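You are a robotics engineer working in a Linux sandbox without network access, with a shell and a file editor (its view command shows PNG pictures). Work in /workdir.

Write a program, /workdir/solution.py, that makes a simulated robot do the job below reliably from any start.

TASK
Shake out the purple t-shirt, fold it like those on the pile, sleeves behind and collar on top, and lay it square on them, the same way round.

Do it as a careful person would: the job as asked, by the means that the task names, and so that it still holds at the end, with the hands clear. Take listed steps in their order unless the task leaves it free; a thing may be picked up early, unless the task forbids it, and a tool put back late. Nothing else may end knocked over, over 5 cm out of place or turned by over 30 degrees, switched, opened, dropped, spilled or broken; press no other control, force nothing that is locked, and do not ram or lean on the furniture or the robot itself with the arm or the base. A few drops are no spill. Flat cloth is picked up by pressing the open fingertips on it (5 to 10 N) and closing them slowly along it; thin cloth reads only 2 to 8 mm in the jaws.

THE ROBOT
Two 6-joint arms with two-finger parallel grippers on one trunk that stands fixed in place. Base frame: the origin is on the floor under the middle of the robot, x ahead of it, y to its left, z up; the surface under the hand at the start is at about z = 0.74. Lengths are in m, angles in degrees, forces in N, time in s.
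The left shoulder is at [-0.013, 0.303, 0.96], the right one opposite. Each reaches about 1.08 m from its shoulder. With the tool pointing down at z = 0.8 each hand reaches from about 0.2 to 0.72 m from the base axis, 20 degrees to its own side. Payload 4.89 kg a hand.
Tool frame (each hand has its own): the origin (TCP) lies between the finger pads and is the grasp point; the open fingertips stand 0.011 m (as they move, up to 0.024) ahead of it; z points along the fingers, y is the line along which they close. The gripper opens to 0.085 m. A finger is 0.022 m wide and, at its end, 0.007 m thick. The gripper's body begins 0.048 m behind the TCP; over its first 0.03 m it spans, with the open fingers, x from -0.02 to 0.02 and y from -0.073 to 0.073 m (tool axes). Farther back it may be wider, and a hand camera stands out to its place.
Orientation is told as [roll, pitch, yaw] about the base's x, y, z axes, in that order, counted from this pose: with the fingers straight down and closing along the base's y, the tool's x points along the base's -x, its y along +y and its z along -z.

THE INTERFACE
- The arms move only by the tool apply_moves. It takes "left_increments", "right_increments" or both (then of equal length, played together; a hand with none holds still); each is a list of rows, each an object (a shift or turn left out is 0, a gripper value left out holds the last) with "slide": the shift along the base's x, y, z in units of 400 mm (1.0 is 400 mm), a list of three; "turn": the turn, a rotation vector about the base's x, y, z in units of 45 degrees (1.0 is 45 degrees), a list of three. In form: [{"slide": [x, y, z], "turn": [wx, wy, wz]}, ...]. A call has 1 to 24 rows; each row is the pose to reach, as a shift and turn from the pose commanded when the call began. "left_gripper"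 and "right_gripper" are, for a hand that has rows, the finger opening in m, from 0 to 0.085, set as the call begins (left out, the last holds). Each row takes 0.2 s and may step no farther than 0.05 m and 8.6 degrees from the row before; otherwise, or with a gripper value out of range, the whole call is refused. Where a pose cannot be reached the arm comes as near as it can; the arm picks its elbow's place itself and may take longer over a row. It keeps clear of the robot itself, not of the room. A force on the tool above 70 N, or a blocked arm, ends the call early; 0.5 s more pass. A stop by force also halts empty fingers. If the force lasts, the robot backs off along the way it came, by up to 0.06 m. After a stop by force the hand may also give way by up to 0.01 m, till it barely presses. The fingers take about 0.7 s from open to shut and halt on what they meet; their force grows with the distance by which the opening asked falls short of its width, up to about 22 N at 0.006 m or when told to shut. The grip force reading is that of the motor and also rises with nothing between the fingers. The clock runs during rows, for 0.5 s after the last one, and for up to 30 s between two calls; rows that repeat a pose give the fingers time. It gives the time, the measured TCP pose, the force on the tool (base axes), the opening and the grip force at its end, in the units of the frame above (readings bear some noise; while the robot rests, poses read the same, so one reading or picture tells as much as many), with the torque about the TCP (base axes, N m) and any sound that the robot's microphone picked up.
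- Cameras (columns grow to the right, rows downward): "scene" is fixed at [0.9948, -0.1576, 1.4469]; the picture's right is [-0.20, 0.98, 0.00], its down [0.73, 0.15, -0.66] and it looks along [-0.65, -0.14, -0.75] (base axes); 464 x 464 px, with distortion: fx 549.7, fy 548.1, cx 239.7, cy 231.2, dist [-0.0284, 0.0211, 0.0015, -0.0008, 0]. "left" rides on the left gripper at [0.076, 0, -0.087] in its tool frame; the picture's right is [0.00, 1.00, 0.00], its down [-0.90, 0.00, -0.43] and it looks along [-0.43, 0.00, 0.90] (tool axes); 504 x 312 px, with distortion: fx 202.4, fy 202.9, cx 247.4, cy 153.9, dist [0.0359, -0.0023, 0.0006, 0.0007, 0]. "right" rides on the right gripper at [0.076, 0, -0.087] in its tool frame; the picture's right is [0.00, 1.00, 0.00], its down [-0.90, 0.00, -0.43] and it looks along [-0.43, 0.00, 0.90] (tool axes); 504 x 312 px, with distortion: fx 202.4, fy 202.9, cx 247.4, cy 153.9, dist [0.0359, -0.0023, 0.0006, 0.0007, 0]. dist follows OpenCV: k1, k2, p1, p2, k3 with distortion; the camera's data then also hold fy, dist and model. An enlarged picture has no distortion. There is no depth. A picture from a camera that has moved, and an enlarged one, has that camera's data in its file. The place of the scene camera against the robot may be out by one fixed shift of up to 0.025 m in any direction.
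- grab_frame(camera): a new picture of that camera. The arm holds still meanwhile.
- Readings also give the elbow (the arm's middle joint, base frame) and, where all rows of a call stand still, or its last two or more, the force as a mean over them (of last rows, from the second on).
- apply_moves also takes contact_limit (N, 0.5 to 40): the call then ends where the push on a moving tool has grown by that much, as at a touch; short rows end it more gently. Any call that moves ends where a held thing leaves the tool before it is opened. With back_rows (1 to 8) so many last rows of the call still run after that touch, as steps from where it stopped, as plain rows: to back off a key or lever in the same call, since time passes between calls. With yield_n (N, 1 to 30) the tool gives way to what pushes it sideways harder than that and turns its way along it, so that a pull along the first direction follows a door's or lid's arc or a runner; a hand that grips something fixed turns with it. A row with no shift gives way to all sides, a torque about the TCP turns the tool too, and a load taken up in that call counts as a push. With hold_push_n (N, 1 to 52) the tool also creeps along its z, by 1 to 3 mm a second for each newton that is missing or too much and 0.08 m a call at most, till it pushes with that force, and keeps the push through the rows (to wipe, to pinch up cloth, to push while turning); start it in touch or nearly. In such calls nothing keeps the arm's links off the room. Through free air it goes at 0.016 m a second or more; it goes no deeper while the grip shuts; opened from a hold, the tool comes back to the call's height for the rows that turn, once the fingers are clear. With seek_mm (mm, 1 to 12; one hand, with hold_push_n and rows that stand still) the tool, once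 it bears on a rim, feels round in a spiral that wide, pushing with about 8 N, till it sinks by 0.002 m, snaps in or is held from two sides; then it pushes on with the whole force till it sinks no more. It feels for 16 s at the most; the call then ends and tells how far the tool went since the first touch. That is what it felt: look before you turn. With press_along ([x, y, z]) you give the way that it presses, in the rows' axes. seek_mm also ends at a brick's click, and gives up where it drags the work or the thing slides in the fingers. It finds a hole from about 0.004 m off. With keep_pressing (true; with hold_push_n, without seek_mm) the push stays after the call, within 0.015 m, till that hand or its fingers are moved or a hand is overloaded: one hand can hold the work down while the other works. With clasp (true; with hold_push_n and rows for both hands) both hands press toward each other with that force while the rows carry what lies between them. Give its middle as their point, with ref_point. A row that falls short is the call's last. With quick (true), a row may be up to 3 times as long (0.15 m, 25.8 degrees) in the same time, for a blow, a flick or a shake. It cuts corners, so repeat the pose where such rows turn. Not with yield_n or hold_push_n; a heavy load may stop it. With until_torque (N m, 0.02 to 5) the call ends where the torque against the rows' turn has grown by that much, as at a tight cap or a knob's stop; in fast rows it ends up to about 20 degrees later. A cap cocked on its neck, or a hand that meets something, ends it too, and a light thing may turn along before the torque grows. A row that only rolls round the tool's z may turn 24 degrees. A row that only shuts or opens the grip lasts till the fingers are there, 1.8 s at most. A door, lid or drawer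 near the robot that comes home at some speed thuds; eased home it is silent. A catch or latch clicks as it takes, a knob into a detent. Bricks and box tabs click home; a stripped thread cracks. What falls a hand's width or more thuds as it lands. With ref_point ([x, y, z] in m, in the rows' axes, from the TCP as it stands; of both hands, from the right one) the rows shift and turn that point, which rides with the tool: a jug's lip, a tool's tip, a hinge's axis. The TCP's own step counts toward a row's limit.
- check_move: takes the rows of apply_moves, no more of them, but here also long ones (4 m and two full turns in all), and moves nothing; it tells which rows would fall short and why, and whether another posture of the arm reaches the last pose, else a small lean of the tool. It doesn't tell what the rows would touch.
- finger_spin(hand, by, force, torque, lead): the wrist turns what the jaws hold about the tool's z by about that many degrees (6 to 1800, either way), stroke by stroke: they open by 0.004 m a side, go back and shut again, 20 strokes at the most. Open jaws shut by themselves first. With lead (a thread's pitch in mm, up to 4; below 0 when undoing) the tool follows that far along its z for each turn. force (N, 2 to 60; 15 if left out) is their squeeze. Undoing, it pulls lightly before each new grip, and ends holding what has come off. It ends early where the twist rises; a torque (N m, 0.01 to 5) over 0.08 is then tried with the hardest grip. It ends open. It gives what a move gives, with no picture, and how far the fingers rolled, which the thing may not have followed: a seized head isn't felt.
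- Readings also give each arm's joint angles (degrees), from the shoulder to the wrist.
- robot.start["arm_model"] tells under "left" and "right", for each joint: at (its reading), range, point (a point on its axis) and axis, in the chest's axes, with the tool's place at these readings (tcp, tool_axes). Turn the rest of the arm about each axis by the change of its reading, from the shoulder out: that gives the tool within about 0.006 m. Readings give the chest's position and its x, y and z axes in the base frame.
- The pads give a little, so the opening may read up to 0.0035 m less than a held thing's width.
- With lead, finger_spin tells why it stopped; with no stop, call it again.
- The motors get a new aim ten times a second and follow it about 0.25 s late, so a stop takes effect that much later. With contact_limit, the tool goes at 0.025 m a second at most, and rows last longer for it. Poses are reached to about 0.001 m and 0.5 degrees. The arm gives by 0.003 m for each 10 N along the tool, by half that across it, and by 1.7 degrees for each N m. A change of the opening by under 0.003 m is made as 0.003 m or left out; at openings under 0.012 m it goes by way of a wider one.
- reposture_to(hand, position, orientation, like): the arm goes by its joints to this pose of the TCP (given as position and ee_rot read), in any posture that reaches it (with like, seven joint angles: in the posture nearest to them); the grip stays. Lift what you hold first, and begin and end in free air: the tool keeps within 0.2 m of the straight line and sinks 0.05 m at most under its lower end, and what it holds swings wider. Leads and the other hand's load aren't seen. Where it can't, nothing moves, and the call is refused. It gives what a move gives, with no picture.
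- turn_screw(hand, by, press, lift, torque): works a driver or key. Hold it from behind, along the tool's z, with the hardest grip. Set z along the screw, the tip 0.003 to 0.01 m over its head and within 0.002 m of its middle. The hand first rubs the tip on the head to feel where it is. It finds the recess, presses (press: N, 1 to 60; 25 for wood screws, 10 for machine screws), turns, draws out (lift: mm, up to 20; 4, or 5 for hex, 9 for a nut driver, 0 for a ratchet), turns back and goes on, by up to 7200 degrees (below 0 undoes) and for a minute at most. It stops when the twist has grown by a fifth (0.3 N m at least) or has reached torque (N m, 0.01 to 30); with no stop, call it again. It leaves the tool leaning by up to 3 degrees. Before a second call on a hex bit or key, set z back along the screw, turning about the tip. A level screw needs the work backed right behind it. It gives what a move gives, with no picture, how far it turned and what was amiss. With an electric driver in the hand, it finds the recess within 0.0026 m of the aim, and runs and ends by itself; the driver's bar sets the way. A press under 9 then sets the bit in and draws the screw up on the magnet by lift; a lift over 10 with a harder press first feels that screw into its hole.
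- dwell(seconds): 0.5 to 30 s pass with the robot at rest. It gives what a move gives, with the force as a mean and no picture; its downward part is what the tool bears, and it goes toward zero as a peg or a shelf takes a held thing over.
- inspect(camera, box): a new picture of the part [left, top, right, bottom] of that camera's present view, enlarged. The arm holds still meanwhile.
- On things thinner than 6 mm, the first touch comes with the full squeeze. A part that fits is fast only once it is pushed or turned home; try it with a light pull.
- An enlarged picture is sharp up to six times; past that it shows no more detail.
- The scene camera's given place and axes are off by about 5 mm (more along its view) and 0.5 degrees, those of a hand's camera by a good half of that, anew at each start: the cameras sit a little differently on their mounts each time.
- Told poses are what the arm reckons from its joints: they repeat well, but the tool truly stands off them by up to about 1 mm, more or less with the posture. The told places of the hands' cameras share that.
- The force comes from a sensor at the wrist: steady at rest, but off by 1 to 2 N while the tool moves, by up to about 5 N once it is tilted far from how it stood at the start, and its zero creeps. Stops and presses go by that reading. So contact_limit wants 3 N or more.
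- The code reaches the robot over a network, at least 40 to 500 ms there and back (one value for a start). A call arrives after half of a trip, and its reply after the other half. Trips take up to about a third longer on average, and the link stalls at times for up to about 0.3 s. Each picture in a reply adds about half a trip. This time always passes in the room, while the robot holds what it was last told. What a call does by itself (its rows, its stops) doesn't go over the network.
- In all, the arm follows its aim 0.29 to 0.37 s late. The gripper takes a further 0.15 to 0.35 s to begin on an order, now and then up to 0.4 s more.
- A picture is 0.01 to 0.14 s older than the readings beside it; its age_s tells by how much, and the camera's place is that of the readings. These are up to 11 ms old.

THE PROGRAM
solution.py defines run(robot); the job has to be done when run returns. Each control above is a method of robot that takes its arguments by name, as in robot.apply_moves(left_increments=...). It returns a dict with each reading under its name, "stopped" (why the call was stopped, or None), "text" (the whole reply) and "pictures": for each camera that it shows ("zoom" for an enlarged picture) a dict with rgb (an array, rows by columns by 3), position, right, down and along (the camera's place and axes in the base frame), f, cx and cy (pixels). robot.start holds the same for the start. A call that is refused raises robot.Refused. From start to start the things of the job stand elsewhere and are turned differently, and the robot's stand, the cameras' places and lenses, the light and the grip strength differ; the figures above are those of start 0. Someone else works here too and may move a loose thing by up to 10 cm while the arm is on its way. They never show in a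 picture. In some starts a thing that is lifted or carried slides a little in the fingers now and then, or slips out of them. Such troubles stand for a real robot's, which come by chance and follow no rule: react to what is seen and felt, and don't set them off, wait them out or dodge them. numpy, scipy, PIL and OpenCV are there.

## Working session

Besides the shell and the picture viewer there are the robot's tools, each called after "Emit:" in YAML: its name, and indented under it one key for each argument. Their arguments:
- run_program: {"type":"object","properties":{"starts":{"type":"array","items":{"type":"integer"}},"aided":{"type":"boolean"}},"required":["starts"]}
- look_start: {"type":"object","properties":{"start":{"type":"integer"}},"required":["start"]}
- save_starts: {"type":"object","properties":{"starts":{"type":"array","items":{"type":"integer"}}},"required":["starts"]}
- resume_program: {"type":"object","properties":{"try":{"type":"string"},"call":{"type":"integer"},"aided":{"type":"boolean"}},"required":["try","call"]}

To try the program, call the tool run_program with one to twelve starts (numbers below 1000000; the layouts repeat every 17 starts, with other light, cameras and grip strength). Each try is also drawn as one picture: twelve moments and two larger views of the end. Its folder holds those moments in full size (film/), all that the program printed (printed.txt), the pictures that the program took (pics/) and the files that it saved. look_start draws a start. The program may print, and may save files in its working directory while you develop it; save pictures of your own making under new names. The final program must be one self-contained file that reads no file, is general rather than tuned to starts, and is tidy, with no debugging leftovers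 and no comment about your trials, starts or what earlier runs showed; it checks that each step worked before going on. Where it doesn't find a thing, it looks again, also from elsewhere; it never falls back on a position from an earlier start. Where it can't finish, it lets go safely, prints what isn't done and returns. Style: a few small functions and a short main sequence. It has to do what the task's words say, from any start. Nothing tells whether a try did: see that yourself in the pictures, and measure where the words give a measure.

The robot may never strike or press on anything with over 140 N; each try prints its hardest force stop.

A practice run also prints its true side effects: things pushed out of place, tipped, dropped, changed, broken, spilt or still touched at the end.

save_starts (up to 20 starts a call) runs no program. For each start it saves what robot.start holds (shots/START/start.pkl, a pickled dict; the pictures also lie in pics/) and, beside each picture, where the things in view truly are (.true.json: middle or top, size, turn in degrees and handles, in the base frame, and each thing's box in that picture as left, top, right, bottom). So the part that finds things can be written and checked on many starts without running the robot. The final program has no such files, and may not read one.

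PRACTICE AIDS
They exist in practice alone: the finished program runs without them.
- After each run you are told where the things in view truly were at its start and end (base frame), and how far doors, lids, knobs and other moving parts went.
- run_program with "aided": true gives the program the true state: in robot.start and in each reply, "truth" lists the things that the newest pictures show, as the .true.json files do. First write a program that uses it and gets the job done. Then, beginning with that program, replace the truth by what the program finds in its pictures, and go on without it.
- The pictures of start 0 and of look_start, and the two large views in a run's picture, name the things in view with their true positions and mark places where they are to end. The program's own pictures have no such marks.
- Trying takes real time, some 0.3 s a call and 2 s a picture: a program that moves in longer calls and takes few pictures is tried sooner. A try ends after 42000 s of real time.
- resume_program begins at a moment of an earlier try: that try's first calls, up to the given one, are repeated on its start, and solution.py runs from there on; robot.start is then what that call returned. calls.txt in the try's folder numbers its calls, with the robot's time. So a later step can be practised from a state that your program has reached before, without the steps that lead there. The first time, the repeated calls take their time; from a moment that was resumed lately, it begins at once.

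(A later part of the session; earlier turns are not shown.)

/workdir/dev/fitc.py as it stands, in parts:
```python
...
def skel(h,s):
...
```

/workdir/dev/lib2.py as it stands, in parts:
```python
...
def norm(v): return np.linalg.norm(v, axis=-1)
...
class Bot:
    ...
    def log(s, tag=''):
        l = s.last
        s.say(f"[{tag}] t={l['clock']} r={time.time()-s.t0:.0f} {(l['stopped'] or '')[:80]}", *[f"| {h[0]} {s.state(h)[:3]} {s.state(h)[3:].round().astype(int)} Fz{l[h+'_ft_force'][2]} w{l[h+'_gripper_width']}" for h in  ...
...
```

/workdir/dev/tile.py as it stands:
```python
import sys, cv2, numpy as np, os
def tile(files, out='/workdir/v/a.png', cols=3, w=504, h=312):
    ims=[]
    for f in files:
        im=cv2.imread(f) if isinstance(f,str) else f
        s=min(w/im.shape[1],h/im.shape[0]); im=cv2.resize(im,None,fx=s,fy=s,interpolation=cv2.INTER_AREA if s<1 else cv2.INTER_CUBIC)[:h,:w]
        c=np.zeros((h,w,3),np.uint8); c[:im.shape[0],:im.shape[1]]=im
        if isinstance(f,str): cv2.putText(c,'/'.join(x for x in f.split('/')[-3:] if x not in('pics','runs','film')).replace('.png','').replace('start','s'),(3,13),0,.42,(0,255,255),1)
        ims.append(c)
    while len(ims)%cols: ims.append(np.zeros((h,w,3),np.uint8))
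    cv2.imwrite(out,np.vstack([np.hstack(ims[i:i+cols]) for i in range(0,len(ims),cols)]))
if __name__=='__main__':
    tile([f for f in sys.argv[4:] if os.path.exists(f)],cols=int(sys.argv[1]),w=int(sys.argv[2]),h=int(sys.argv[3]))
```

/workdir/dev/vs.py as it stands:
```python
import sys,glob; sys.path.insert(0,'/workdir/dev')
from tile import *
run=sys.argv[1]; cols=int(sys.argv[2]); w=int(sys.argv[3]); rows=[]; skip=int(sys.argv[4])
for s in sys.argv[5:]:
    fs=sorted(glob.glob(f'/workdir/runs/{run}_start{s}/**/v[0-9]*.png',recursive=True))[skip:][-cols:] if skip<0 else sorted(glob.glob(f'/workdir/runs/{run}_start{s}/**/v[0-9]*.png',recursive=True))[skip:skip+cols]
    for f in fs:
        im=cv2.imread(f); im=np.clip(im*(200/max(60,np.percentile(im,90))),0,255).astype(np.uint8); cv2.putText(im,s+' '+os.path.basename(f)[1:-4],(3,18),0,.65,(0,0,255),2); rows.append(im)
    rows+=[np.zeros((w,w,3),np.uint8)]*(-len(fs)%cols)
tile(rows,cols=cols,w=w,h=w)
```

Emit:
run_program:
  starts: [0,2,3,4,5,7,8,9,10,11,12,13]
  aided: true

```text
start 0: the program ran to its end; ended at 22 s after 18 calls; force stops 0; side effects: none; picture: runs/011_start0/film.png
truly, at the start (base frame, m): purple t-shirt middle [0.731, -0.352, 0.775], its own corners (two of the hem, then the upper outer ends) [[0.767, -0.326, 0.741], [0.746, -0.375, 0.742], [0.656, -0.44, 0.741], [0.718, -0.283, 0.741]], the middle of its top edge [0.71, -0.372, 0.796], 18% lying open; folded pink t-shirt middle [0.453, -0.656, 0.771], turned -153.0 degrees; folded yellow t-shirt middle [0.45, -0.659, 0.75], turned -154.0 degrees
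truly, at the end (base frame, m): purple t-shirt middle [0.731, -0.352, 0.775], its own corners (two of the hem, then the upper outer ends) [[0.767, -0.326, 0.741], [0.746, -0.375, 0.742], [0.656, -0.44, 0.741], [0.718, -0.283, 0.741]], the middle of its top edge [0.71, -0.372, 0.796], 18% lying open; folded pink t-shirt middle [0.453, -0.656, 0.771], turned -153.0 degrees; folded yellow t-shirt middle [0.45, -0.659, 0.75], turned -154.0 degrees

start 2: the program ran to its end; ended at 20 s after 18 calls; force stops 0; side effects: none; picture: runs/011_start2/film.png
truly, at the start (base frame, m): purple t-shirt middle [0.678, -0.335, 0.775], its own corners (two of the hem, then the upper outer ends) [[0.642, -0.361, 0.741], [0.663, -0.312, 0.742], [0.752, -0.247, 0.741], [0.69, -0.404, 0.741]], the middle of its top edge [0.699, -0.315, 0.796], 19% lying open; folded pink t-shirt middle [0.417, -0.608, 0.771], turned -134.0 degrees; folded yellow t-shirt middle [0.417, -0.613, 0.75], turned -135.0 degrees
truly, at the end (base frame, m): purple t-shirt middle [0.678, -0.335, 0.775], its own corners (two of the hem, then the upper outer ends) [[0.642, -0.361, 0.741], [0.663, -0.312, 0.742], [0.752, -0.247, 0.741], [0.69, -0.404, 0.741]], the middle of its top edge [0.699, -0.315, 0.796], 19% lying open; folded pink t-shirt middle [0.417, -0.608, 0.771], turned -134.0 degrees; folded yellow t-shirt middle [0.417, -0.613, 0.75], turned -135.0 degrees

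start 3: the program ran to its end; ended at 24 s after 18 calls; force stops 0; side effects: none; picture: runs/011_start3/film.png
truly, at the start (base frame, m): purple t-shirt middle [0.716, 0.218, 0.775], its own corners (two of the hem, then the upper outer ends) [[0.723, 0.262, 0.741], [0.743, 0.212, 0.742], [0.726, 0.102, 0.741], [0.658, 0.258, 0.741]], the middle of its top edge [0.715, 0.188, 0.796], 18% lying open; washing tub middle [0.711, 0.566, 0.782], turned -110.0 degrees; folded pink t-shirt middle [0.706, -0.168, 0.771], turned -120.0 degrees; folded yellow t-shirt middle [0.704, -0.168, 0.75], turned -121.0 degrees
truly, at the end (base frame, m): purple t-shirt middle [0.716, 0.218, 0.775], its own corners (two of the hem, then the upper outer ends) [[0.723, 0.262, 0.741], [0.743, 0.212, 0.742], [0.726, 0.102, 0.741], [0.658, 0.258, 0.741]], the middle of its top edge [0.715, 0.188, 0.796], 18% lying open; folded pink t-shirt middle [0.706, -0.168, 0.771], turned -120.0 degrees; folded yellow t-shirt middle [0.704, -0.168, 0.75], turned -121.0 degrees; washing tub middle [0.711, 0.566, 0.782], turned -110.0 degrees

start 4: the program ran to its end; ended at 18 s after 18 calls; force stops 0; side effects: none; picture: runs/011_start4/film.png
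truly, at the start (base frame, m): purple t-shirt middle [0.696, -0.387, 0.775], its own corners (two of the hem, then the upper outer ends) [[0.732, -0.361, 0.741], [0.71, -0.411, 0.742], [0.621, -0.476, 0.741], [0.683, -0.318, 0.741]], the middle of its top edge [0.675, -0.408, 0.796], 18% lying open; folded pink t-shirt middle [0.442, -0.67, 0.771], turned -123.0 degrees; folded yellow t-shirt middle [0.447, -0.672, 0.75], turned -124.0 degrees
truly, at the end (base frame, m): purple t-shirt middle [0.696, -0.387, 0.775], its own corners (two of the hem, then the upper outer ends) [[0.732, -0.361, 0.741], [0.71, -0.411, 0.742], [0.621, -0.476, 0.741], [0.683, -0.318, 0.741]], the middle of its top edge [0.675, -0.408, 0.796], 18% lying open; folded pink t-shirt middle [0.442, -0.67, 0.771], turned -123.0 degrees; folded yellow t-shirt middle [0.447, -0.672, 0.75], turned -124.0 degrees

start 5: the program ran to its end; ended at 22 s after 18 calls; force stops 0; side effects: none; picture: runs/011_start5/film.png
truly, at the start (base frame, m): purple t-shirt middle [0.616, 0.168, 0.775], its own corners (two of the hem, then the upper outer ends) [[0.623, 0.212, 0.741], [0.643, 0.162, 0.742], [0.626, 0.052, 0.741], [0.558, 0.208, 0.741]], the middle of its top edge [0.615, 0.138, 0.796], 18% lying open; washing tub middle [0.602, 0.562, 0.782], turned -78.0 degrees; folded pink t-shirt middle [0.585, -0.243, 0.771], turned -71.0 degrees; folded yellow t-shirt middle [0.589, -0.245, 0.75], turned -72.0 degrees
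truly, at the end (base frame, m): purple t-shirt middle [0.616, 0.168, 0.775], its own corners (two of the hem, then the upper outer ends) [[0.623, 0.212, 0.741], [0.643, 0.162, 0.742], [0.626, 0.052, 0.741], [0.558, 0.208, 0.741]], the middle of its top edge [0.615, 0.138, 0.796], 18% lying open; folded pink t-shirt middle [0.585, -0.243, 0.771], turned -71.0 degrees; folded yellow t-shirt middle [0.589, -0.245, 0.75], turned -72.0 degrees; washing tub middle [0.602, 0.562, 0.782], turned -78.0 degrees

start 7: the program ran to its end; ended at 19 s after 18 calls; force stops 0; side effects: none; picture: runs/011_start7/film.png
truly, at the start (base frame, m): purple t-shirt middle [0.666, 0.242, 0.775], its own corners (two of the hem, then the upper outer ends) [[0.659, 0.198, 0.741], [0.639, 0.248, 0.742], [0.657, 0.357, 0.741], [0.724, 0.202, 0.741]], the middle of its top edge [0.667, 0.271, 0.796], 19% lying open; washing tub middle [0.638, 0.634, 0.782], turned -99.0 degrees; folded pink t-shirt middle [0.668, -0.132, 0.771], turned -75.0 degrees; folded yellow t-shirt middle [0.673, -0.131, 0.75], turned -76.0 degrees
truly, at the end (base frame, m): purple t-shirt middle [0.666, 0.242, 0.775], its own corners (two of the hem, then the upper outer ends) [[0.659, 0.198, 0.741], [0.639, 0.248, 0.742], [0.657, 0.357, 0.741], [0.724, 0.202, 0.741]], the middle of its top edge [0.667, 0.271, 0.796], 19% lying open; folded pink t-shirt middle [0.668, -0.132, 0.771], turned -75.0 degrees; folded yellow t-shirt middle [0.673, -0.131, 0.75], turned -76.0 degrees; washing tub middle [0.638, 0.634, 0.782], turned -99.0 degrees

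start 8: the program ran to its end; ended at 20 s after 18 calls; force stops 0; side effects: none; picture: runs/011_start8/film.png
truly, at the start (base frame, m): purple t-shirt middle [0.677, -0.331, 0.772], its own corners (two of the hem, then the upper outer ends) [[0.738, -0.382, 0.741], [0.68, -0.338, 0.741], [0.713, -0.227, 0.741], [0.663, -0.423, 0.741]], the middle of its top edge [0.635, -0.254, 0.745], 20% lying open; folded pink t-shirt middle [0.412, -0.58, 0.771], turned -113.0 degrees
truly, at the end (base frame, m): purple t-shirt middle [0.677, -0.331, 0.772], its own corners (two of the hem, then the upper outer ends) [[0.738, -0.382, 0.741], [0.68, -0.338, 0.741], [0.713, -0.227, 0.741], [0.663, -0.423, 0.741]], the middle of its top edge [0.635, -0.254, 0.745], 20% lying open; folded pink t-shirt middle [0.412, -0.58, 0.771], turned -113.0 degrees; folded yellow t-shirt middle [0.412, -0.586, 0.75], turned -114.0 degrees

start 9: the program ran to its end; ended at 17 s after 18 calls; force stops 0; side effects: none; picture: runs/011_start9/film.png
truly, at the start (base frame, m): purple t-shirt middle [0.677, -0.331, 0.772], its own corners (two of the hem, then the upper outer ends) [[0.738, -0.382, 0.741], [0.68, -0.338, 0.741], [0.713, -0.227, 0.741], [0.663, -0.423, 0.741]], the middle of its top edge [0.635, -0.254, 0.745], 20% lying open; folded pink t-shirt middle [0.452, -0.6, 0.771], turned -121.0 degrees; folded yellow t-shirt middle [0.456, -0.602, 0.75], turned -122.0 degrees
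truly, at the end (base frame, m): purple t-shirt middle [0.677, -0.331, 0.772], its own corners (two of the hem, then the upper outer ends) [[0.738, -0.382, 0.741], [0.68, -0.338, 0.741], [0.713, -0.227, 0.741], [0.663, -0.423, 0.741]], the middle of its top edge [0.635, -0.254, 0.745], 20% lying open; folded pink t-shirt middle [0.452, -0.6, 0.771], turned -121.0 degrees; folded yellow t-shirt middle [0.456, -0.602, 0.75], turned -122.0 degrees

start 10: the program ran to its end; ended at 18 s after 18 calls; force stops 0; side effects: none; picture: runs/011_start10/film.png
truly, at the start (base frame, m): purple t-shirt middle [0.719, 0.215, 0.772], its own corners (two of the hem, then the upper outer ends) [[0.64, 0.209, 0.741], [0.712, 0.218, 0.741], [0.768, 0.116, 0.741], [0.664, 0.291, 0.741]], the middle of its top edge [0.803, 0.191, 0.745], 20% lying open; washing tub middle [0.735, 0.61, 0.782], turned -99.0 degrees; folded pink t-shirt middle [0.748, -0.168, 0.771], turned -75.0 degrees; folded yellow t-shirt middle [0.753, -0.167, 0.75], turned -76.0 degrees
truly, at the end (base frame, m): purple t-shirt middle [0.719, 0.215, 0.772], its own corners (two of the hem, then the upper outer ends) [[0.64, 0.209, 0.741], [0.712, 0.218, 0.741], [0.768, 0.116, 0.741], [0.664, 0.291, 0.741]], the middle of its top edge [0.803, 0.191, 0.745], 20% lying open; folded pink t-shirt middle [0.748, -0.168, 0.771], turned -75.0 degrees; folded yellow t-shirt middle [0.753, -0.167, 0.75], turned -76.0 degrees

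start 11: the program ran to its end; ended at 19 s after 18 calls; force stops 0; side effects: none; picture: runs/011_start11/film.png
truly, at the start (base frame, m): purple t-shirt middle [0.731, -0.281, 0.775], its own corners (two of the hem, then the upper outer ends) [[0.767, -0.255, 0.741], [0.746, -0.305, 0.742], [0.656, -0.37, 0.741], [0.718, -0.212, 0.741]], the middle of its top edge [0.71, -0.302, 0.796], 18% lying open; folded pink t-shirt middle [0.447, -0.571, 0.771], turned -147.0 degrees; folded yellow t-shirt middle [0.44, -0.579, 0.75], turned -148.0 degrees
truly, at the end (base frame, m): purple t-shirt middle [0.731, -0.281, 0.775], its own corners (two of the hem, then the upper outer ends) [[0.767, -0.255, 0.741], [0.746, -0.305, 0.742], [0.656, -0.37, 0.741], [0.718, -0.212, 0.741]], the middle of its top edge [0.71, -0.302, 0.796], 18% lying open; folded pink t-shirt middle [0.447, -0.571, 0.771], turned -147.0 degrees; folded yellow t-shirt middle [0.44, -0.579, 0.75], turned -148.0 degrees

start 12: the program ran to its end; ended at 19 s after 18 calls; force stops 0; side effects: none; picture: runs/011_start12/film.png
truly, at the start (base frame, m): purple t-shirt middle [0.731, -0.281, 0.775], its own corners (two of the hem, then the upper outer ends) [[0.767, -0.255, 0.741], [0.746, -0.305, 0.742], [0.656, -0.37, 0.741], [0.718, -0.212, 0.741]], the middle of its top edge [0.71, -0.302, 0.796], 18% lying open; folded pink t-shirt middle [0.477, -0.58, 0.771], turned -113.0 degrees; folded yellow t-shirt middle [0.476, -0.586, 0.75], turned -114.0 degrees
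truly, at the end (base frame, m): purple t-shirt middle [0.731, -0.281, 0.775], its own corners (two of the hem, then the upper outer ends) [[0.767, -0.255, 0.741], [0.746, -0.305, 0.742], [0.656, -0.37, 0.741], [0.718, -0.212, 0.741]], the middle of its top edge [0.71, -0.302, 0.796], 18% lying open; folded pink t-shirt middle [0.477, -0.58, 0.771], turned -113.0 degrees; folded yellow t-shirt middle [0.476, -0.586, 0.75], turned -114.0 degrees

start 13: the program ran to its end; ended at 24 s after 18 calls; force stops 0; side effects: none; picture: runs/011_start13/film.png
truly, at the start (base frame, m): purple t-shirt middle [0.696, -0.321, 0.772], its own corners (two of the hem, then the upper outer ends) [[0.636, -0.269, 0.741], [0.693, -0.314, 0.741], [0.661, -0.425, 0.741], [0.711, -0.228, 0.741]], the middle of its top edge [0.739, -0.397, 0.745], 20% lying open; folded pink t-shirt middle [0.454, -0.589, 0.771], turned -115.0 degrees; folded yellow t-shirt middle [0.456, -0.593, 0.75], turned -116.0 degrees
truly, at the end (base frame, m): purple t-shirt middle [0.696, -0.321, 0.772], its own corners (two of the hem, then the upper outer ends) [[0.636, -0.269, 0.741], [0.693, -0.314, 0.741], [0.661, -0.425, 0.741], [0.711, -0.228, 0.741]], the middle of its top edge [0.739, -0.397, 0.745], 20% lying open; folded pink t-shirt middle [0.454, -0.589, 0.771], turned -115.0 degrees; folded yellow t-shirt middle [0.456, -0.593, 0.75], turned -116.0 degrees
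```

Emit:
run_program:
  starts: [14,15,16,1,6,21,22,24,27,29]
  aided: true

```text
start 14: the program ran to its end; ended at 18 s after 18 calls; force stops 0; side effects: none; picture: runs/012_start14/film.png
truly, at the start (base frame, m): purple t-shirt middle [0.696, -0.321, 0.772], its own corners (two of the hem, then the upper outer ends) [[0.636, -0.269, 0.741], [0.693, -0.314, 0.741], [0.661, -0.425, 0.741], [0.711, -0.228, 0.741]], the middle of its top edge [0.739, -0.397, 0.745], 20% lying open; folded pink t-shirt middle [0.405, -0.557, 0.771], turned -134.0 degrees; folded yellow t-shirt middle [0.405, -0.562, 0.75], turned -135.0 degrees
truly, at the end (base frame, m): purple t-shirt middle [0.696, -0.321, 0.772], its own corners (two of the hem, then the upper outer ends) [[0.636, -0.269, 0.741], [0.693, -0.314, 0.741], [0.661, -0.425, 0.741], [0.711, -0.228, 0.741]], the middle of its top edge [0.739, -0.397, 0.745], 20% lying open; folded pink t-shirt middle [0.405, -0.557, 0.771], turned -134.0 degrees; folded yellow t-shirt middle [0.405, -0.562, 0.75], turned -135.0 degrees

start 15: the program ran to its end; ended at 20 s after 18 calls; force stops 0; side effects: none; picture: runs/012_start15/film.png
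truly, at the start (base frame, m): purple t-shirt middle [0.616, 0.142, 0.775], its own corners (two of the hem, then the upper outer ends) [[0.609, 0.098, 0.741], [0.589, 0.148, 0.742], [0.607, 0.257, 0.741], [0.674, 0.102, 0.741]], the middle of its top edge [0.617, 0.171, 0.796], 19% lying open; folded pink t-shirt middle [0.621, -0.225, 0.771], turned -115.0 degrees; washing tub middle [0.586, 0.518, 0.782], turned -91.0 degrees; folded yellow t-shirt middle [0.62, -0.225, 0.75], turned -116.0 degrees
truly, at the end (base frame, m): purple t-shirt middle [0.616, 0.142, 0.775], its own corners (two of the hem, then the upper outer ends) [[0.609, 0.098, 0.741], [0.589, 0.148, 0.742], [0.607, 0.257, 0.741], [0.674, 0.102, 0.741]], the middle of its top edge [0.617, 0.171, 0.796], 19% lying open; folded pink t-shirt middle [0.621, -0.225, 0.771], turned -115.0 degrees; washing tub middle [0.586, 0.518, 0.782], turned -91.0 degrees; folded yellow t-shirt middle [0.62, -0.225, 0.75], turned -116.0 degrees

start 16: the program ran to its end; ended at 18 s after 18 calls; force stops 0; side effects: none; picture: runs/012_start16/film.png
truly, at the start (base frame, m): purple t-shirt middle [0.713, -0.229, 0.775], its own corners (two of the hem, then the upper outer ends) [[0.677, -0.255, 0.741], [0.698, -0.206, 0.742], [0.788, -0.141, 0.741], [0.726, -0.298, 0.741]], the middle of its top edge [0.734, -0.208, 0.796], 19% lying open; folded pink t-shirt middle [0.463, -0.52, 0.771], turned -105.0 degrees; folded yellow t-shirt middle [0.461, -0.527, 0.75], turned -107.0 degrees
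truly, at the end (base frame, m): purple t-shirt middle [0.713, -0.229, 0.775], its own corners (two of the hem, then the upper outer ends) [[0.677, -0.255, 0.741], [0.698, -0.206, 0.742], [0.788, -0.141, 0.741], [0.726, -0.298, 0.741]], the middle of its top edge [0.734, -0.208, 0.796], 19% lying open; folded pink t-shirt middle [0.463, -0.52, 0.771], turned -105.0 degrees; folded yellow t-shirt middle [0.461, -0.527, 0.75], turned -107.0 degrees

start 1: the program ran to its end; ended at 20 s after 18 calls; force stops 0; side effects: none; picture: runs/012_start1/film.png
truly, at the start (base frame, m): purple t-shirt middle [0.669, 0.165, 0.772], its own corners (two of the hem, then the upper outer ends) [[0.59, 0.159, 0.741], [0.662, 0.168, 0.741], [0.718, 0.066, 0.741], [0.614, 0.241, 0.741]], the middle of its top edge [0.753, 0.141, 0.745], 20% lying open; folded pink t-shirt middle [0.685, -0.235, 0.771], turned -121.0 degrees; washing tub middle [0.624, 0.552, 0.782], turned -97.0 degrees; folded yellow t-shirt middle [0.682, -0.236, 0.75], turned -122.0 degrees
truly, at the end (base frame, m): purple t-shirt middle [0.669, 0.165, 0.772], its own corners (two of the hem, then the upper outer ends) [[0.59, 0.159, 0.741], [0.662, 0.168, 0.741], [0.718, 0.066, 0.741], [0.614, 0.241, 0.741]], the middle of its top edge [0.753, 0.141, 0.745], 20% lying open; folded pink t-shirt middle [0.685, -0.235, 0.771], turned -121.0 degrees; folded yellow t-shirt middle [0.682, -0.236, 0.75], turned -122.0 degrees; washing tub middle [0.624, 0.552, 0.782], turned -97.0 degrees

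start 6: the program ran to its end; ended at 19 s after 18 calls; force stops 0; side effects: none; picture: runs/012_start6/film.png
truly, at the start (base frame, m): purple t-shirt middle [0.696, -0.25, 0.772], its own corners (two of the hem, then the upper outer ends) [[0.636, -0.199, 0.741], [0.693, -0.243, 0.741], [0.661, -0.354, 0.741], [0.711, -0.158, 0.741]], the middle of its top edge [0.739, -0.327, 0.745], 20% lying open; folded pink t-shirt middle [0.38, -0.522, 0.771], turned -121.0 degrees; folded yellow t-shirt middle [0.384, -0.524, 0.75], turned -122.0 degrees
truly, at the end (base frame, m): purple t-shirt middle [0.696, -0.25, 0.772], its own corners (two of the hem, then the upper outer ends) [[0.636, -0.199, 0.741], [0.693, -0.243, 0.741], [0.661, -0.354, 0.741], [0.711, -0.158, 0.741]], the middle of its top edge [0.739, -0.327, 0.745], 20% lying open; folded pink t-shirt middle [0.38, -0.522, 0.771], turned -121.0 degrees; folded yellow t-shirt middle [0.384, -0.524, 0.75], turned -122.0 degrees

start 21: the program ran to its end; ended at 18 s after 18 calls; force stops 0; side effects: none; picture: runs/012_start21/film.png
truly, at the start (base frame, m): purple t-shirt middle [0.696, -0.387, 0.775], its own corners (two of the hem, then the upper outer ends) [[0.732, -0.361, 0.741], [0.71, -0.411, 0.742], [0.621, -0.476, 0.741], [0.683, -0.318, 0.741]], the middle of its top edge [0.675, -0.408, 0.796], 18% lying open; folded pink t-shirt middle [0.442, -0.67, 0.771], turned -123.0 degrees; folded yellow t-shirt middle [0.447, -0.672, 0.75], turned -124.0 degrees
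truly, at the end (base frame, m): purple t-shirt middle [0.696, -0.387, 0.775], its own corners (two of the hem, then the upper outer ends) [[0.732, -0.361, 0.741], [0.71, -0.411, 0.742], [0.621, -0.476, 0.741], [0.683, -0.318, 0.741]], the middle of its top edge [0.675, -0.408, 0.796], 18% lying open; folded pink t-shirt middle [0.442, -0.67, 0.771], turned -123.0 degrees; folded yellow t-shirt middle [0.447, -0.672, 0.75], turned -124.0 degrees

start 22: the program ran to its end; ended at 21 s after 18 calls; force stops 0; side effects: none; picture: runs/012_start22/film.png
truly, at the start (base frame, m): purple t-shirt middle [0.616, 0.168, 0.775], its own corners (two of the hem, then the upper outer ends) [[0.623, 0.212, 0.741], [0.643, 0.162, 0.742], [0.626, 0.052, 0.741], [0.558, 0.208, 0.741]], the middle of its top edge [0.615, 0.138, 0.796], 18% lying open; washing tub middle [0.602, 0.562, 0.782], turned -78.0 degrees; folded pink t-shirt middle [0.585, -0.243, 0.771], turned -71.0 degrees; folded yellow t-shirt middle [0.589, -0.245, 0.75], turned -72.0 degrees
truly, at the end (base frame, m): purple t-shirt middle [0.616, 0.168, 0.775], its own corners (two of the hem, then the upper outer ends) [[0.623, 0.212, 0.741], [0.643, 0.162, 0.742], [0.626, 0.052, 0.741], [0.558, 0.208, 0.741]], the middle of its top edge [0.615, 0.138, 0.796], 18% lying open; folded pink t-shirt middle [0.585, -0.243, 0.771], turned -71.0 degrees; folded yellow t-shirt middle [0.589, -0.245, 0.75], turned -72.0 degrees; washing tub middle [0.602, 0.562, 0.782], turned -78.0 degrees

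start 24: the program ran to its end; ended at 21 s after 18 calls; force stops 0; side effects: none; picture: runs/012_start24/film.png
truly, at the start (base frame, m): purple t-shirt middle [0.666, 0.242, 0.775], its own corners (two of the hem, then the upper outer ends) [[0.659, 0.198, 0.741], [0.639, 0.248, 0.742], [0.657, 0.357, 0.741], [0.724, 0.202, 0.741]], the middle of its top edge [0.667, 0.271, 0.796], 19% lying open; washing tub middle [0.638, 0.634, 0.782], turned -99.0 degrees; folded pink t-shirt middle [0.668, -0.132, 0.771], turned -75.0 degrees; folded yellow t-shirt middle [0.673, -0.131, 0.75], turned -76.0 degrees
truly, at the end (base frame, m): purple t-shirt middle [0.666, 0.242, 0.775], its own corners (two of the hem, then the upper outer ends) [[0.659, 0.198, 0.741], [0.639, 0.248, 0.742], [0.657, 0.357, 0.741], [0.724, 0.202, 0.741]], the middle of its top edge [0.667, 0.271, 0.796], 19% lying open; folded pink t-shirt middle [0.668, -0.132, 0.771], turned -75.0 degrees; folded yellow t-shirt middle [0.673, -0.131, 0.75], turned -76.0 degrees; washing tub middle [0.638, 0.634, 0.782], turned -99.0 degrees

start 27: the program ran to its end; ended at 19 s after 18 calls; force stops 0; side effects: none; picture: runs/012_start27/film.png
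truly, at the start (base frame, m): purple t-shirt middle [0.719, 0.215, 0.772], its own corners (two of the hem, then the upper outer ends) [[0.64, 0.209, 0.741], [0.712, 0.218, 0.741], [0.768, 0.116, 0.741], [0.664, 0.291, 0.741]], the middle of its top edge [0.803, 0.191, 0.745], 20% lying open; folded pink t-shirt middle [0.748, -0.168, 0.771], turned -75.0 degrees; folded yellow t-shirt middle [0.753, -0.167, 0.75], turned -76.0 degrees; washing tub middle [0.735, 0.61, 0.782], turned -99.0 degrees
truly, at the end (base frame, m): purple t-shirt middle [0.719, 0.215, 0.772], its own corners (two of the hem, then the upper outer ends) [[0.64, 0.209, 0.741], [0.712, 0.218, 0.741], [0.768, 0.116, 0.741], [0.664, 0.291, 0.741]], the middle of its top edge [0.803, 0.191, 0.745], 20% lying open; folded pink t-shirt middle [0.748, -0.168, 0.771], turned -75.0 degrees; folded yellow t-shirt middle [0.753, -0.167, 0.75], turned -76.0 degrees

start 29: the program ran to its end; ended at 17 s after 18 calls; force stops 0; side effects: none; picture: runs/012_start29/film.png
truly, at the start (base frame, m): purple t-shirt middle [0.731, -0.281, 0.775], its own corners (two of the hem, then the upper outer ends) [[0.767, -0.255, 0.741], [0.746, -0.305, 0.742], [0.656, -0.37, 0.741], [0.718, -0.212, 0.741]], the middle of its top edge [0.71, -0.302, 0.796], 18% lying open; folded pink t-shirt middle [0.477, -0.58, 0.771], turned -113.0 degrees; folded yellow t-shirt middle [0.476, -0.586, 0.75], turned -114.0 degrees
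truly, at the end (base frame, m): purple t-shirt middle [0.731, -0.281, 0.775], its own corners (two of the hem, then the upper outer ends) [[0.767, -0.255, 0.741], [0.746, -0.305, 0.742], [0.656, -0.37, 0.741], [0.718, -0.212, 0.741]], the middle of its top edge [0.71, -0.302, 0.796], 18% lying open; folded pink t-shirt middle [0.477, -0.58, 0.771], turned -113.0 degrees; folded yellow t-shirt middle [0.476, -0.586, 0.75], turned -114.0 degrees
```

```bash
ls /workdir/runs | tail -24; ls /workdir/runs/011_start0/pics
```

```text
010_start57
010_start6
011_start0
011_start10
011_start11
011_start12
011_start13
011_start2
011_start3
011_start4
011_start5
011_start7
011_start8
011_start9
012_start1
012_start14
012_start15
012_start16
012_start21
012_start22
012_start24
012_start27
012_start29
012_start6
000_left.json
000_left.png
000_right.json
000_right.png
000_scene.json
000_scene.png
003_right.json
003_right.png
007_right.json
007_right.png
011_right.json
011_right.png
014_right.json
014_right.png
018_right.json
018_right.png
021_right.json
021_right.png
```

```bash
cd /workdir; python3 dev/tile.py 3 630 390 $(ls runs/011_start4/pics/0{03,07,11,14,18,21}*.png runs/011_start5/pics/0{03,07,11,14,18,21}*.png)
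```

```text
ls: cannot access 'runs/011_start4/pics/011*.png': No such file or directory
ls: cannot access 'runs/011_start4/pics/018*.png': No such file or directory
```

View /workdir/v/a.png

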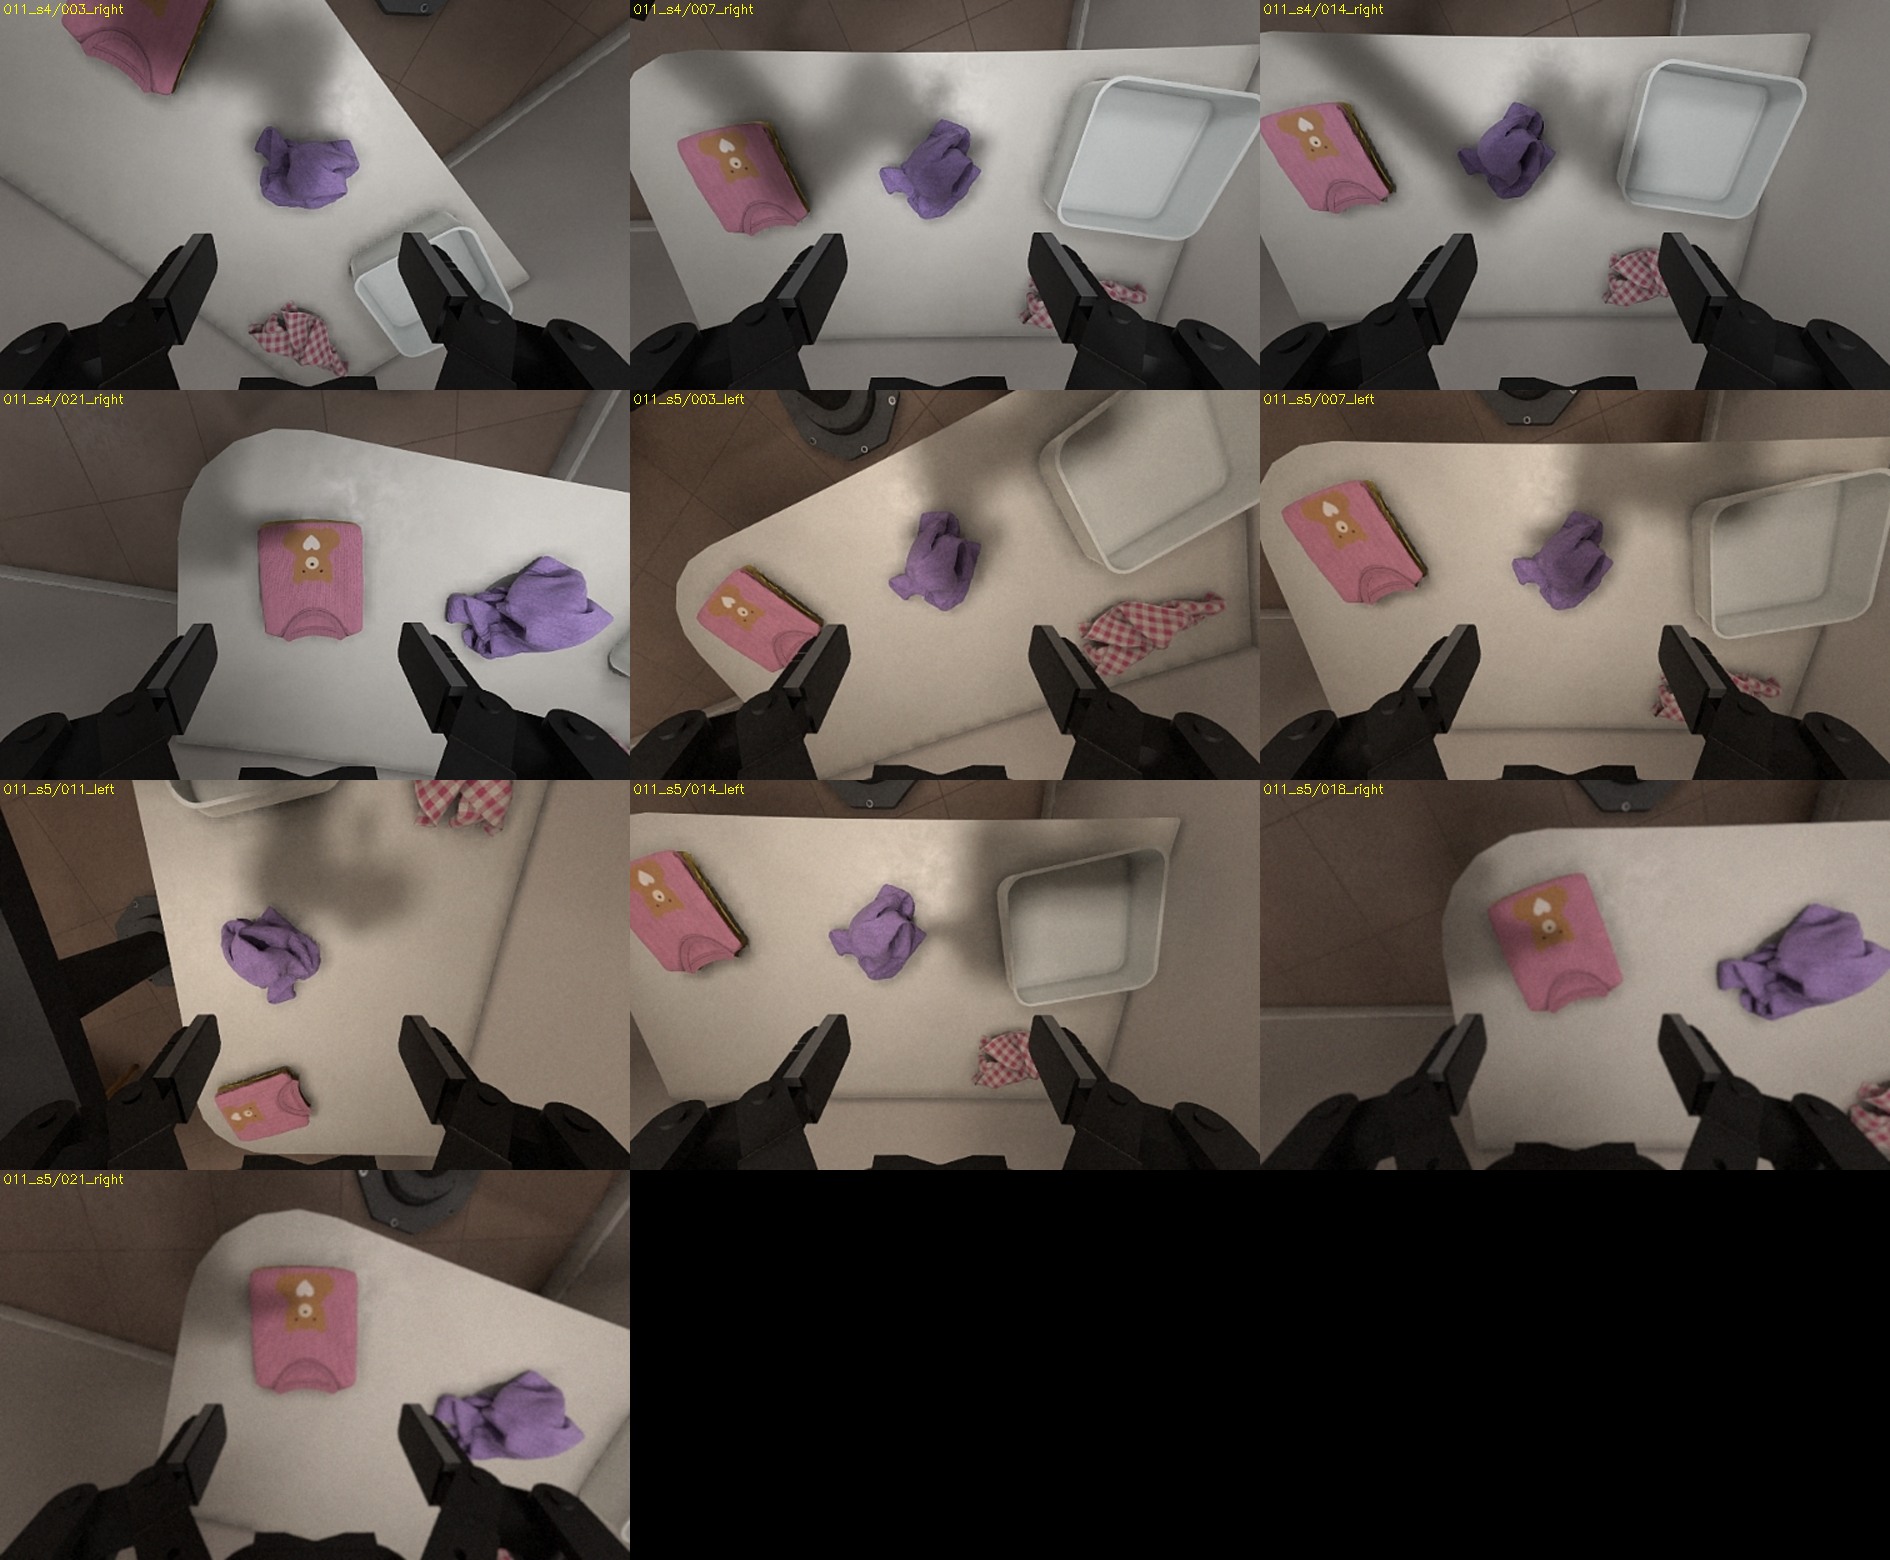

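```bash
cd /workdir; python3 dev/vs.py 009 5 300 0 40 57
```

```text
(no output)
```

View /workdir/v/a.png

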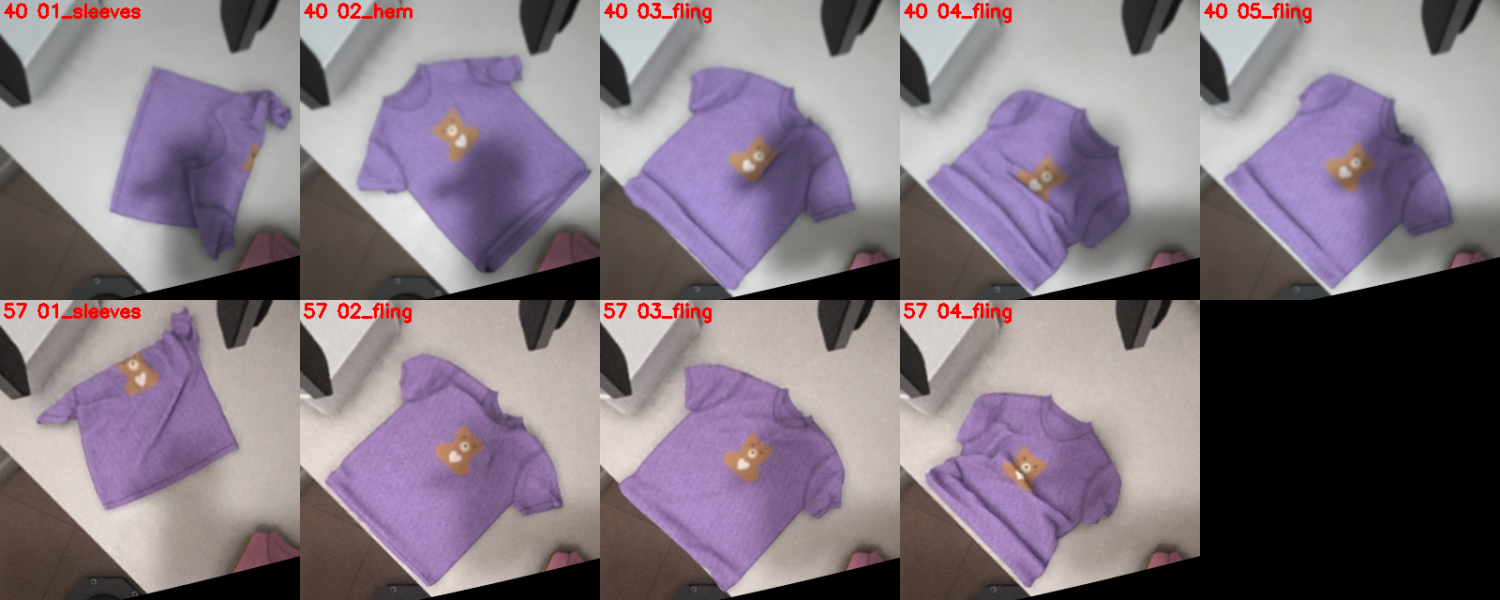

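```bash
cd /workdir/dev; cat > fitc4.py <<'E'
from fitc import *
import glob
names=['fing','g1','g2','tool','cam','W','W2','mid','W1','f1','f2','f3','E','E2','u1','u2','u3','B2','B']
RAD=np.array([.035,.05,.05,.055,.04,.06,.06,.06,.06,.06,.06,.06,.09,.09,.068,.068,.068,.085,.085])
def balls(h,s):
    k=skel(h,s); z=k['R'][:,:,2]
    return np.stack([k['tip']-a*z for a in (.04,.09,.145,.205)]+[k['cam'],k['W'],k['W2'],(k['W1']+k['W2'])/2,k['W1']]+[k['W1']+(k['E']-k['W1'])*a for a in (.25,.5,.75,1)]+[k['E2']+(k['B2']-k['E2'])*a for a in (0,.25,.5,.75,1)]+[k['B']],1)[0],k
for f in sorted(glob.glob('/workdir/runs/009*/log.txt')):
    short=''
    for line in open(f):
        if 'SHORT' in line: short+=line.split()[1][0]
        m=re.findall(r'\| [lr] \[([^\]]*)\] \[([^\]]*)\]',line)
        if len(m)==2:
            S=[np.array((a+' '+b).split(),float) for a,b in m]; (a,ka),(b,kb)=balls('left',S[0]),balls('right',S[1])
            G=norm(a[:,None]-b)-RAD[:,None]-RAD; i,j=np.unravel_index(G.argmin(),G.shape)
            own=[(norm(x[:7,None]-x[14:]).min(1)-[.15,.17,.18,.19,.15,.19,.15]).min().round(3) for x in (a,b)]
            if G.min()<.035 or short: print(f.split('/')[-2],line[:9],short,round(G.min(),3),names[i],names[j],own,[norm(k['W1']-k['B'])[0].round(3) for k in (ka,kb)],S[0][3:].tolist(),S[1][3:].tolist(), line[20:70] if 'STOP' in line else '')
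            short=''
E
python3 fitc4.py
```

```text
009_start1 [STOP] t=  0.033 g1 g1 [np.float64(0.228), np.float64(0.28)] [np.float64(0.497), np.float64(0.644)] [7.0, 0.0, -89.0] [13.0, -6.0, 91.0] 8 stopped in row 3 (left hand): the held thing lef
009_start1 [half] t= lr 0.033 g1 g1 [np.float64(0.228), np.float64(0.28)] [np.float64(0.497), np.float64(0.644)] [7.0, 0.0, -89.0] [13.0, -6.0, 91.0] 
009_start1 [pressed]  0.015 tool W2 [np.float64(0.249), np.float64(0.339)] [np.float64(0.585), np.float64(0.794)] [-45.0, -8.0, 10.0] [-19.0, -3.0, 190.0] 
009_start1 [pinched]  0.014 tool W2 [np.float64(0.241), np.float64(0.343)] [np.float64(0.572), np.float64(0.803)] [-45.0, -8.0, 10.0] [-19.0, -4.0, 190.0] 
009_start1 [carried] r 0.032 W W2 [np.float64(0.337), np.float64(0.23)] [np.float64(0.788), np.float64(0.503)] [-22.0, -24.0, -31.0] [-12.0, -48.0, 149.0] 
009_start120 [pressed]  0.026 f2 W [np.float64(0.306), np.float64(0.331)] [np.float64(0.712), np.float64(0.774)] [6.0, 1.0, 5.0] [-13.0, -1.0, 5.0] 
009_start120 [pinched]  0.029 f2 W [np.float64(0.308), np.float64(0.325)] [np.float64(0.718), np.float64(0.759)] [6.0, 1.0, 5.0] [-13.0, -1.0, 5.0] 
009_start120 [carried]  0.031 f2 W [np.float64(0.3), np.float64(0.319)] [np.float64(0.695), np.float64(0.744)] [-4.0, 39.0, 5.0] [-10.0, 38.0, 5.0] 
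009_start120 [pressed] lr 0.049 W W [np.float64(0.266), np.float64(0.312)] [np.float64(0.605), np.float64(0.726)] [-1.0, 0.0, -88.0] [-1.0, 0.0, 92.0] 
009_start23 [half] t= lr -0.003 W E2 [np.float64(0.32), np.float64(0.289)] [np.float64(0.773), np.float64(0.666)] [0.0, 0.0, -50.0] [0.0, 0.0, -49.0] 
009_start23 [half] t= l -0.006 W2 E2 [np.float64(0.336), np.float64(0.267)] [np.float64(0.786), np.float64(0.661)] [-9.0, 26.0, -46.0] [0.0, 0.0, -45.0] 
009_start23 [carried]  -0.005 W2 u3 [np.float64(0.317), np.float64(0.159)] [np.float64(0.739), np.float64(0.357)] [-31.0, -24.0, -52.0] [-31.0, -24.0, -52.0] 
009_start23 [pressed] lr 0.022 g2 cam [np.float64(0.296), np.float64(0.059)] [np.float64(0.685), np.float64(0.229)] [-1.0, 1.0, -139.0] [-10.0, -9.0, -140.0] 
009_start23 [pinched]  0.021 g2 cam [np.float64(0.305), np.float64(0.068)] [np.float64(0.708), np.float64(0.239)] [-1.0, 0.0, -139.0] [-10.0, -9.0, -140.0] 
009_start23 [half] t= lr -0.019 W2 u2 [np.float64(0.332), np.float64(0.196)] [np.float64(0.777), np.float64(0.474)] [-1.0, 37.0, -50.0] [0.0, -4.0, -50.0] 
009_start23 [carried] lr -0.017 W2 u2 [np.float64(0.332), np.float64(0.196)] [np.float64(0.778), np.float64(0.459)] [-1.0, 37.0, -49.0] [1.0, -1.0, -43.0] 
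009_start35 [pinched]  0.034 g1 g1 [np.float64(0.196), np.float64(0.251)] [np.float64(0.42), np.float64(0.563)] [0.0, 0.0, -95.0] [-2.0, -13.0, 85.0] 
009_start40 [hung] t= lr 0.14 cam g1 [np.float64(0.35), np.float64(0.278)] [np.float64(0.819), np.float64(0.637)] [-13.0, 13.0, 45.0] [0.0, 0.0, 45.0] 
009_start52 [half] t= r 0.408 B2 B2 [np.float64(0.184), np.float64(0.295)] [np.float64(0.43), np.float64(0.682)] [0.0, 0.0, 0.0] [0.0, 0.0, 59.0] 
009_start57 [half] t= lr -0.005 W E2 [np.float64(0.32), np.float64(0.291)] [np.float64(0.773), np.float64(0.672)] [0.0, 0.0, -49.0] [1.0, 0.0, -48.0] 
009_start57 [hung] t= lr 0.187 W W [np.float64(0.348), np.float64(0.284)] [np.float64(0.817), np.float64(0.654)] [-17.0, 14.0, -125.0] [0.0, 0.0, 51.0] 
009_start6 [half] t= lr -0.005 W2 E2 [np.float64(0.336), np.float64(0.269)] [np.float64(0.787), np.float64(0.661)] [-9.0, 26.0, -44.0] [0.0, 0.0, -44.0] 
009_start6 [pressed]  0.029 g2 cam [np.float64(0.321), np.float64(0.312)] [np.float64(0.75), np.float64(0.726)] [0.0, 0.0, -45.0] [4.0, -5.0, -45.0] 
009_start6 [pinched]  0.03 g2 cam [np.float64(0.32), np.float64(0.307)] [np.float64(0.748), np.float64(0.715)] [0.0, 0.0, -45.0] [5.0, -5.0, -45.0] 
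009_start6 [carried] l -0.0 W2 u3 [np.float64(0.335), np.float64(0.179)] [np.float64(0.785), np.float64(0.391)] [-35.0, -18.0, -45.0] [-22.0, -33.0, -45.0] 
009_start6 [STOP] t=  0.001 W2 u3 [np.float64(0.336), np.float64(0.18)] [np.float64(0.786), np.float64(0.392)] [-35.0, -18.0, -45.0] [-22.0, -33.0, -45.0] 5 stopped in row 3 (left hand): the arm was blocke
009_start6 [pressed] lr 0.024 g2 cam [np.float64(0.324), np.float64(0.072)] [np.float64(0.758), np.float64(0.244)] [0.0, 0.0, -132.0] [-13.0, -15.0, -132.0] 
009_start6 [pinched]  0.022 g2 cam [np.float64(0.332), np.float64(0.088)] [np.float64(0.778), np.float64(0.264)] [0.0, 0.0, -132.0] [-13.0, -15.0, -132.0] 
009_start6 [half] t= lr -0.028 W2 u2 [np.float64(0.334), np.float64(0.165)] [np.float64(0.781), np.float64(0.405)] [-8.0, 23.0, -53.0] [-4.0, -9.0, -53.0] 
009_start6 [carried] lr -0.029 W2 u2 [np.float64(0.334), np.float64(0.167)] [np.float64(0.782), np.float64(0.402)] [-8.0, 23.0, -52.0] [-2.0, -8.0, -48.0] 
009_start69 [pinched]  0.032 W2 W [np.float64(0.302), np.float64(0.319)] [np.float64(0.7), np.float64(0.744)] [0.0, 0.0, 2.0] [1.0, -33.0, -88.0] 
009_start69 [carried]  0.028 f2 W [np.float64(0.306), np.float64(0.321)] [np.float64(0.711), np.float64(0.749)] [-1.0, 39.0, 2.0] [-14.0, 25.0, 2.0] 
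009_start69 [pressed]  0.029 g1 g1 [np.float64(0.196), np.float64(0.244)] [np.float64(0.419), np.float64(0.544)] [0.0, 0.0, -90.0] [0.0, -13.0, 90.0] 
009_start69 [pinched]  0.028 g1 g1 [np.float64(0.207), np.float64(0.25)] [np.float64(0.438), np.float64(0.56)] [0.0, 0.0, -90.0] [0.0, -13.0, 90.0] 
009_start69 [half] t=  0.031 g1 g1 [np.float64(0.315), np.float64(0.332)] [np.float64(0.735), np.float64(0.777)] [20.0, 0.0, -90.0] [13.0, -13.0, 90.0] 
009_start69 [pressed] lr -0.015 g1 cam [np.float64(0.258), np.float64(0.345)] [np.float64(0.585), np.float64(0.809)] [-39.0, -4.0, 5.0] [-13.0, -2.0, 5.0] 
009_start69 [pinched]  -0.015 g1 cam [np.float64(0.252), np.float64(0.35)] [np.float64(0.574), np.float64(0.819)] [-39.0, -4.0, 5.0] [-13.0, -1.0, 5.0] 
009_start69 [half] t= r 0.028 g2 cam [np.float64(0.325), np.float64(0.321)] [np.float64(0.759), np.float64(0.75)] [0.0, 0.0, -31.0] [13.0, -30.0, -30.0] 
009_start69 [carried]  0.028 g2 cam [np.float64(0.341), np.float64(0.248)] [np.float64(0.799), np.float64(0.555)] [-22.0, -25.0, -31.0] [2.0, -47.0, -31.0] 
009_start86 [half] t= r 0.091 g1 g1 [np.float64(0.338), np.float64(0.276)] [np.float64(0.793), np.float64(0.632)] [-28.0, 16.0, -121.0] [0.0, 0.0, 59.0] 
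```

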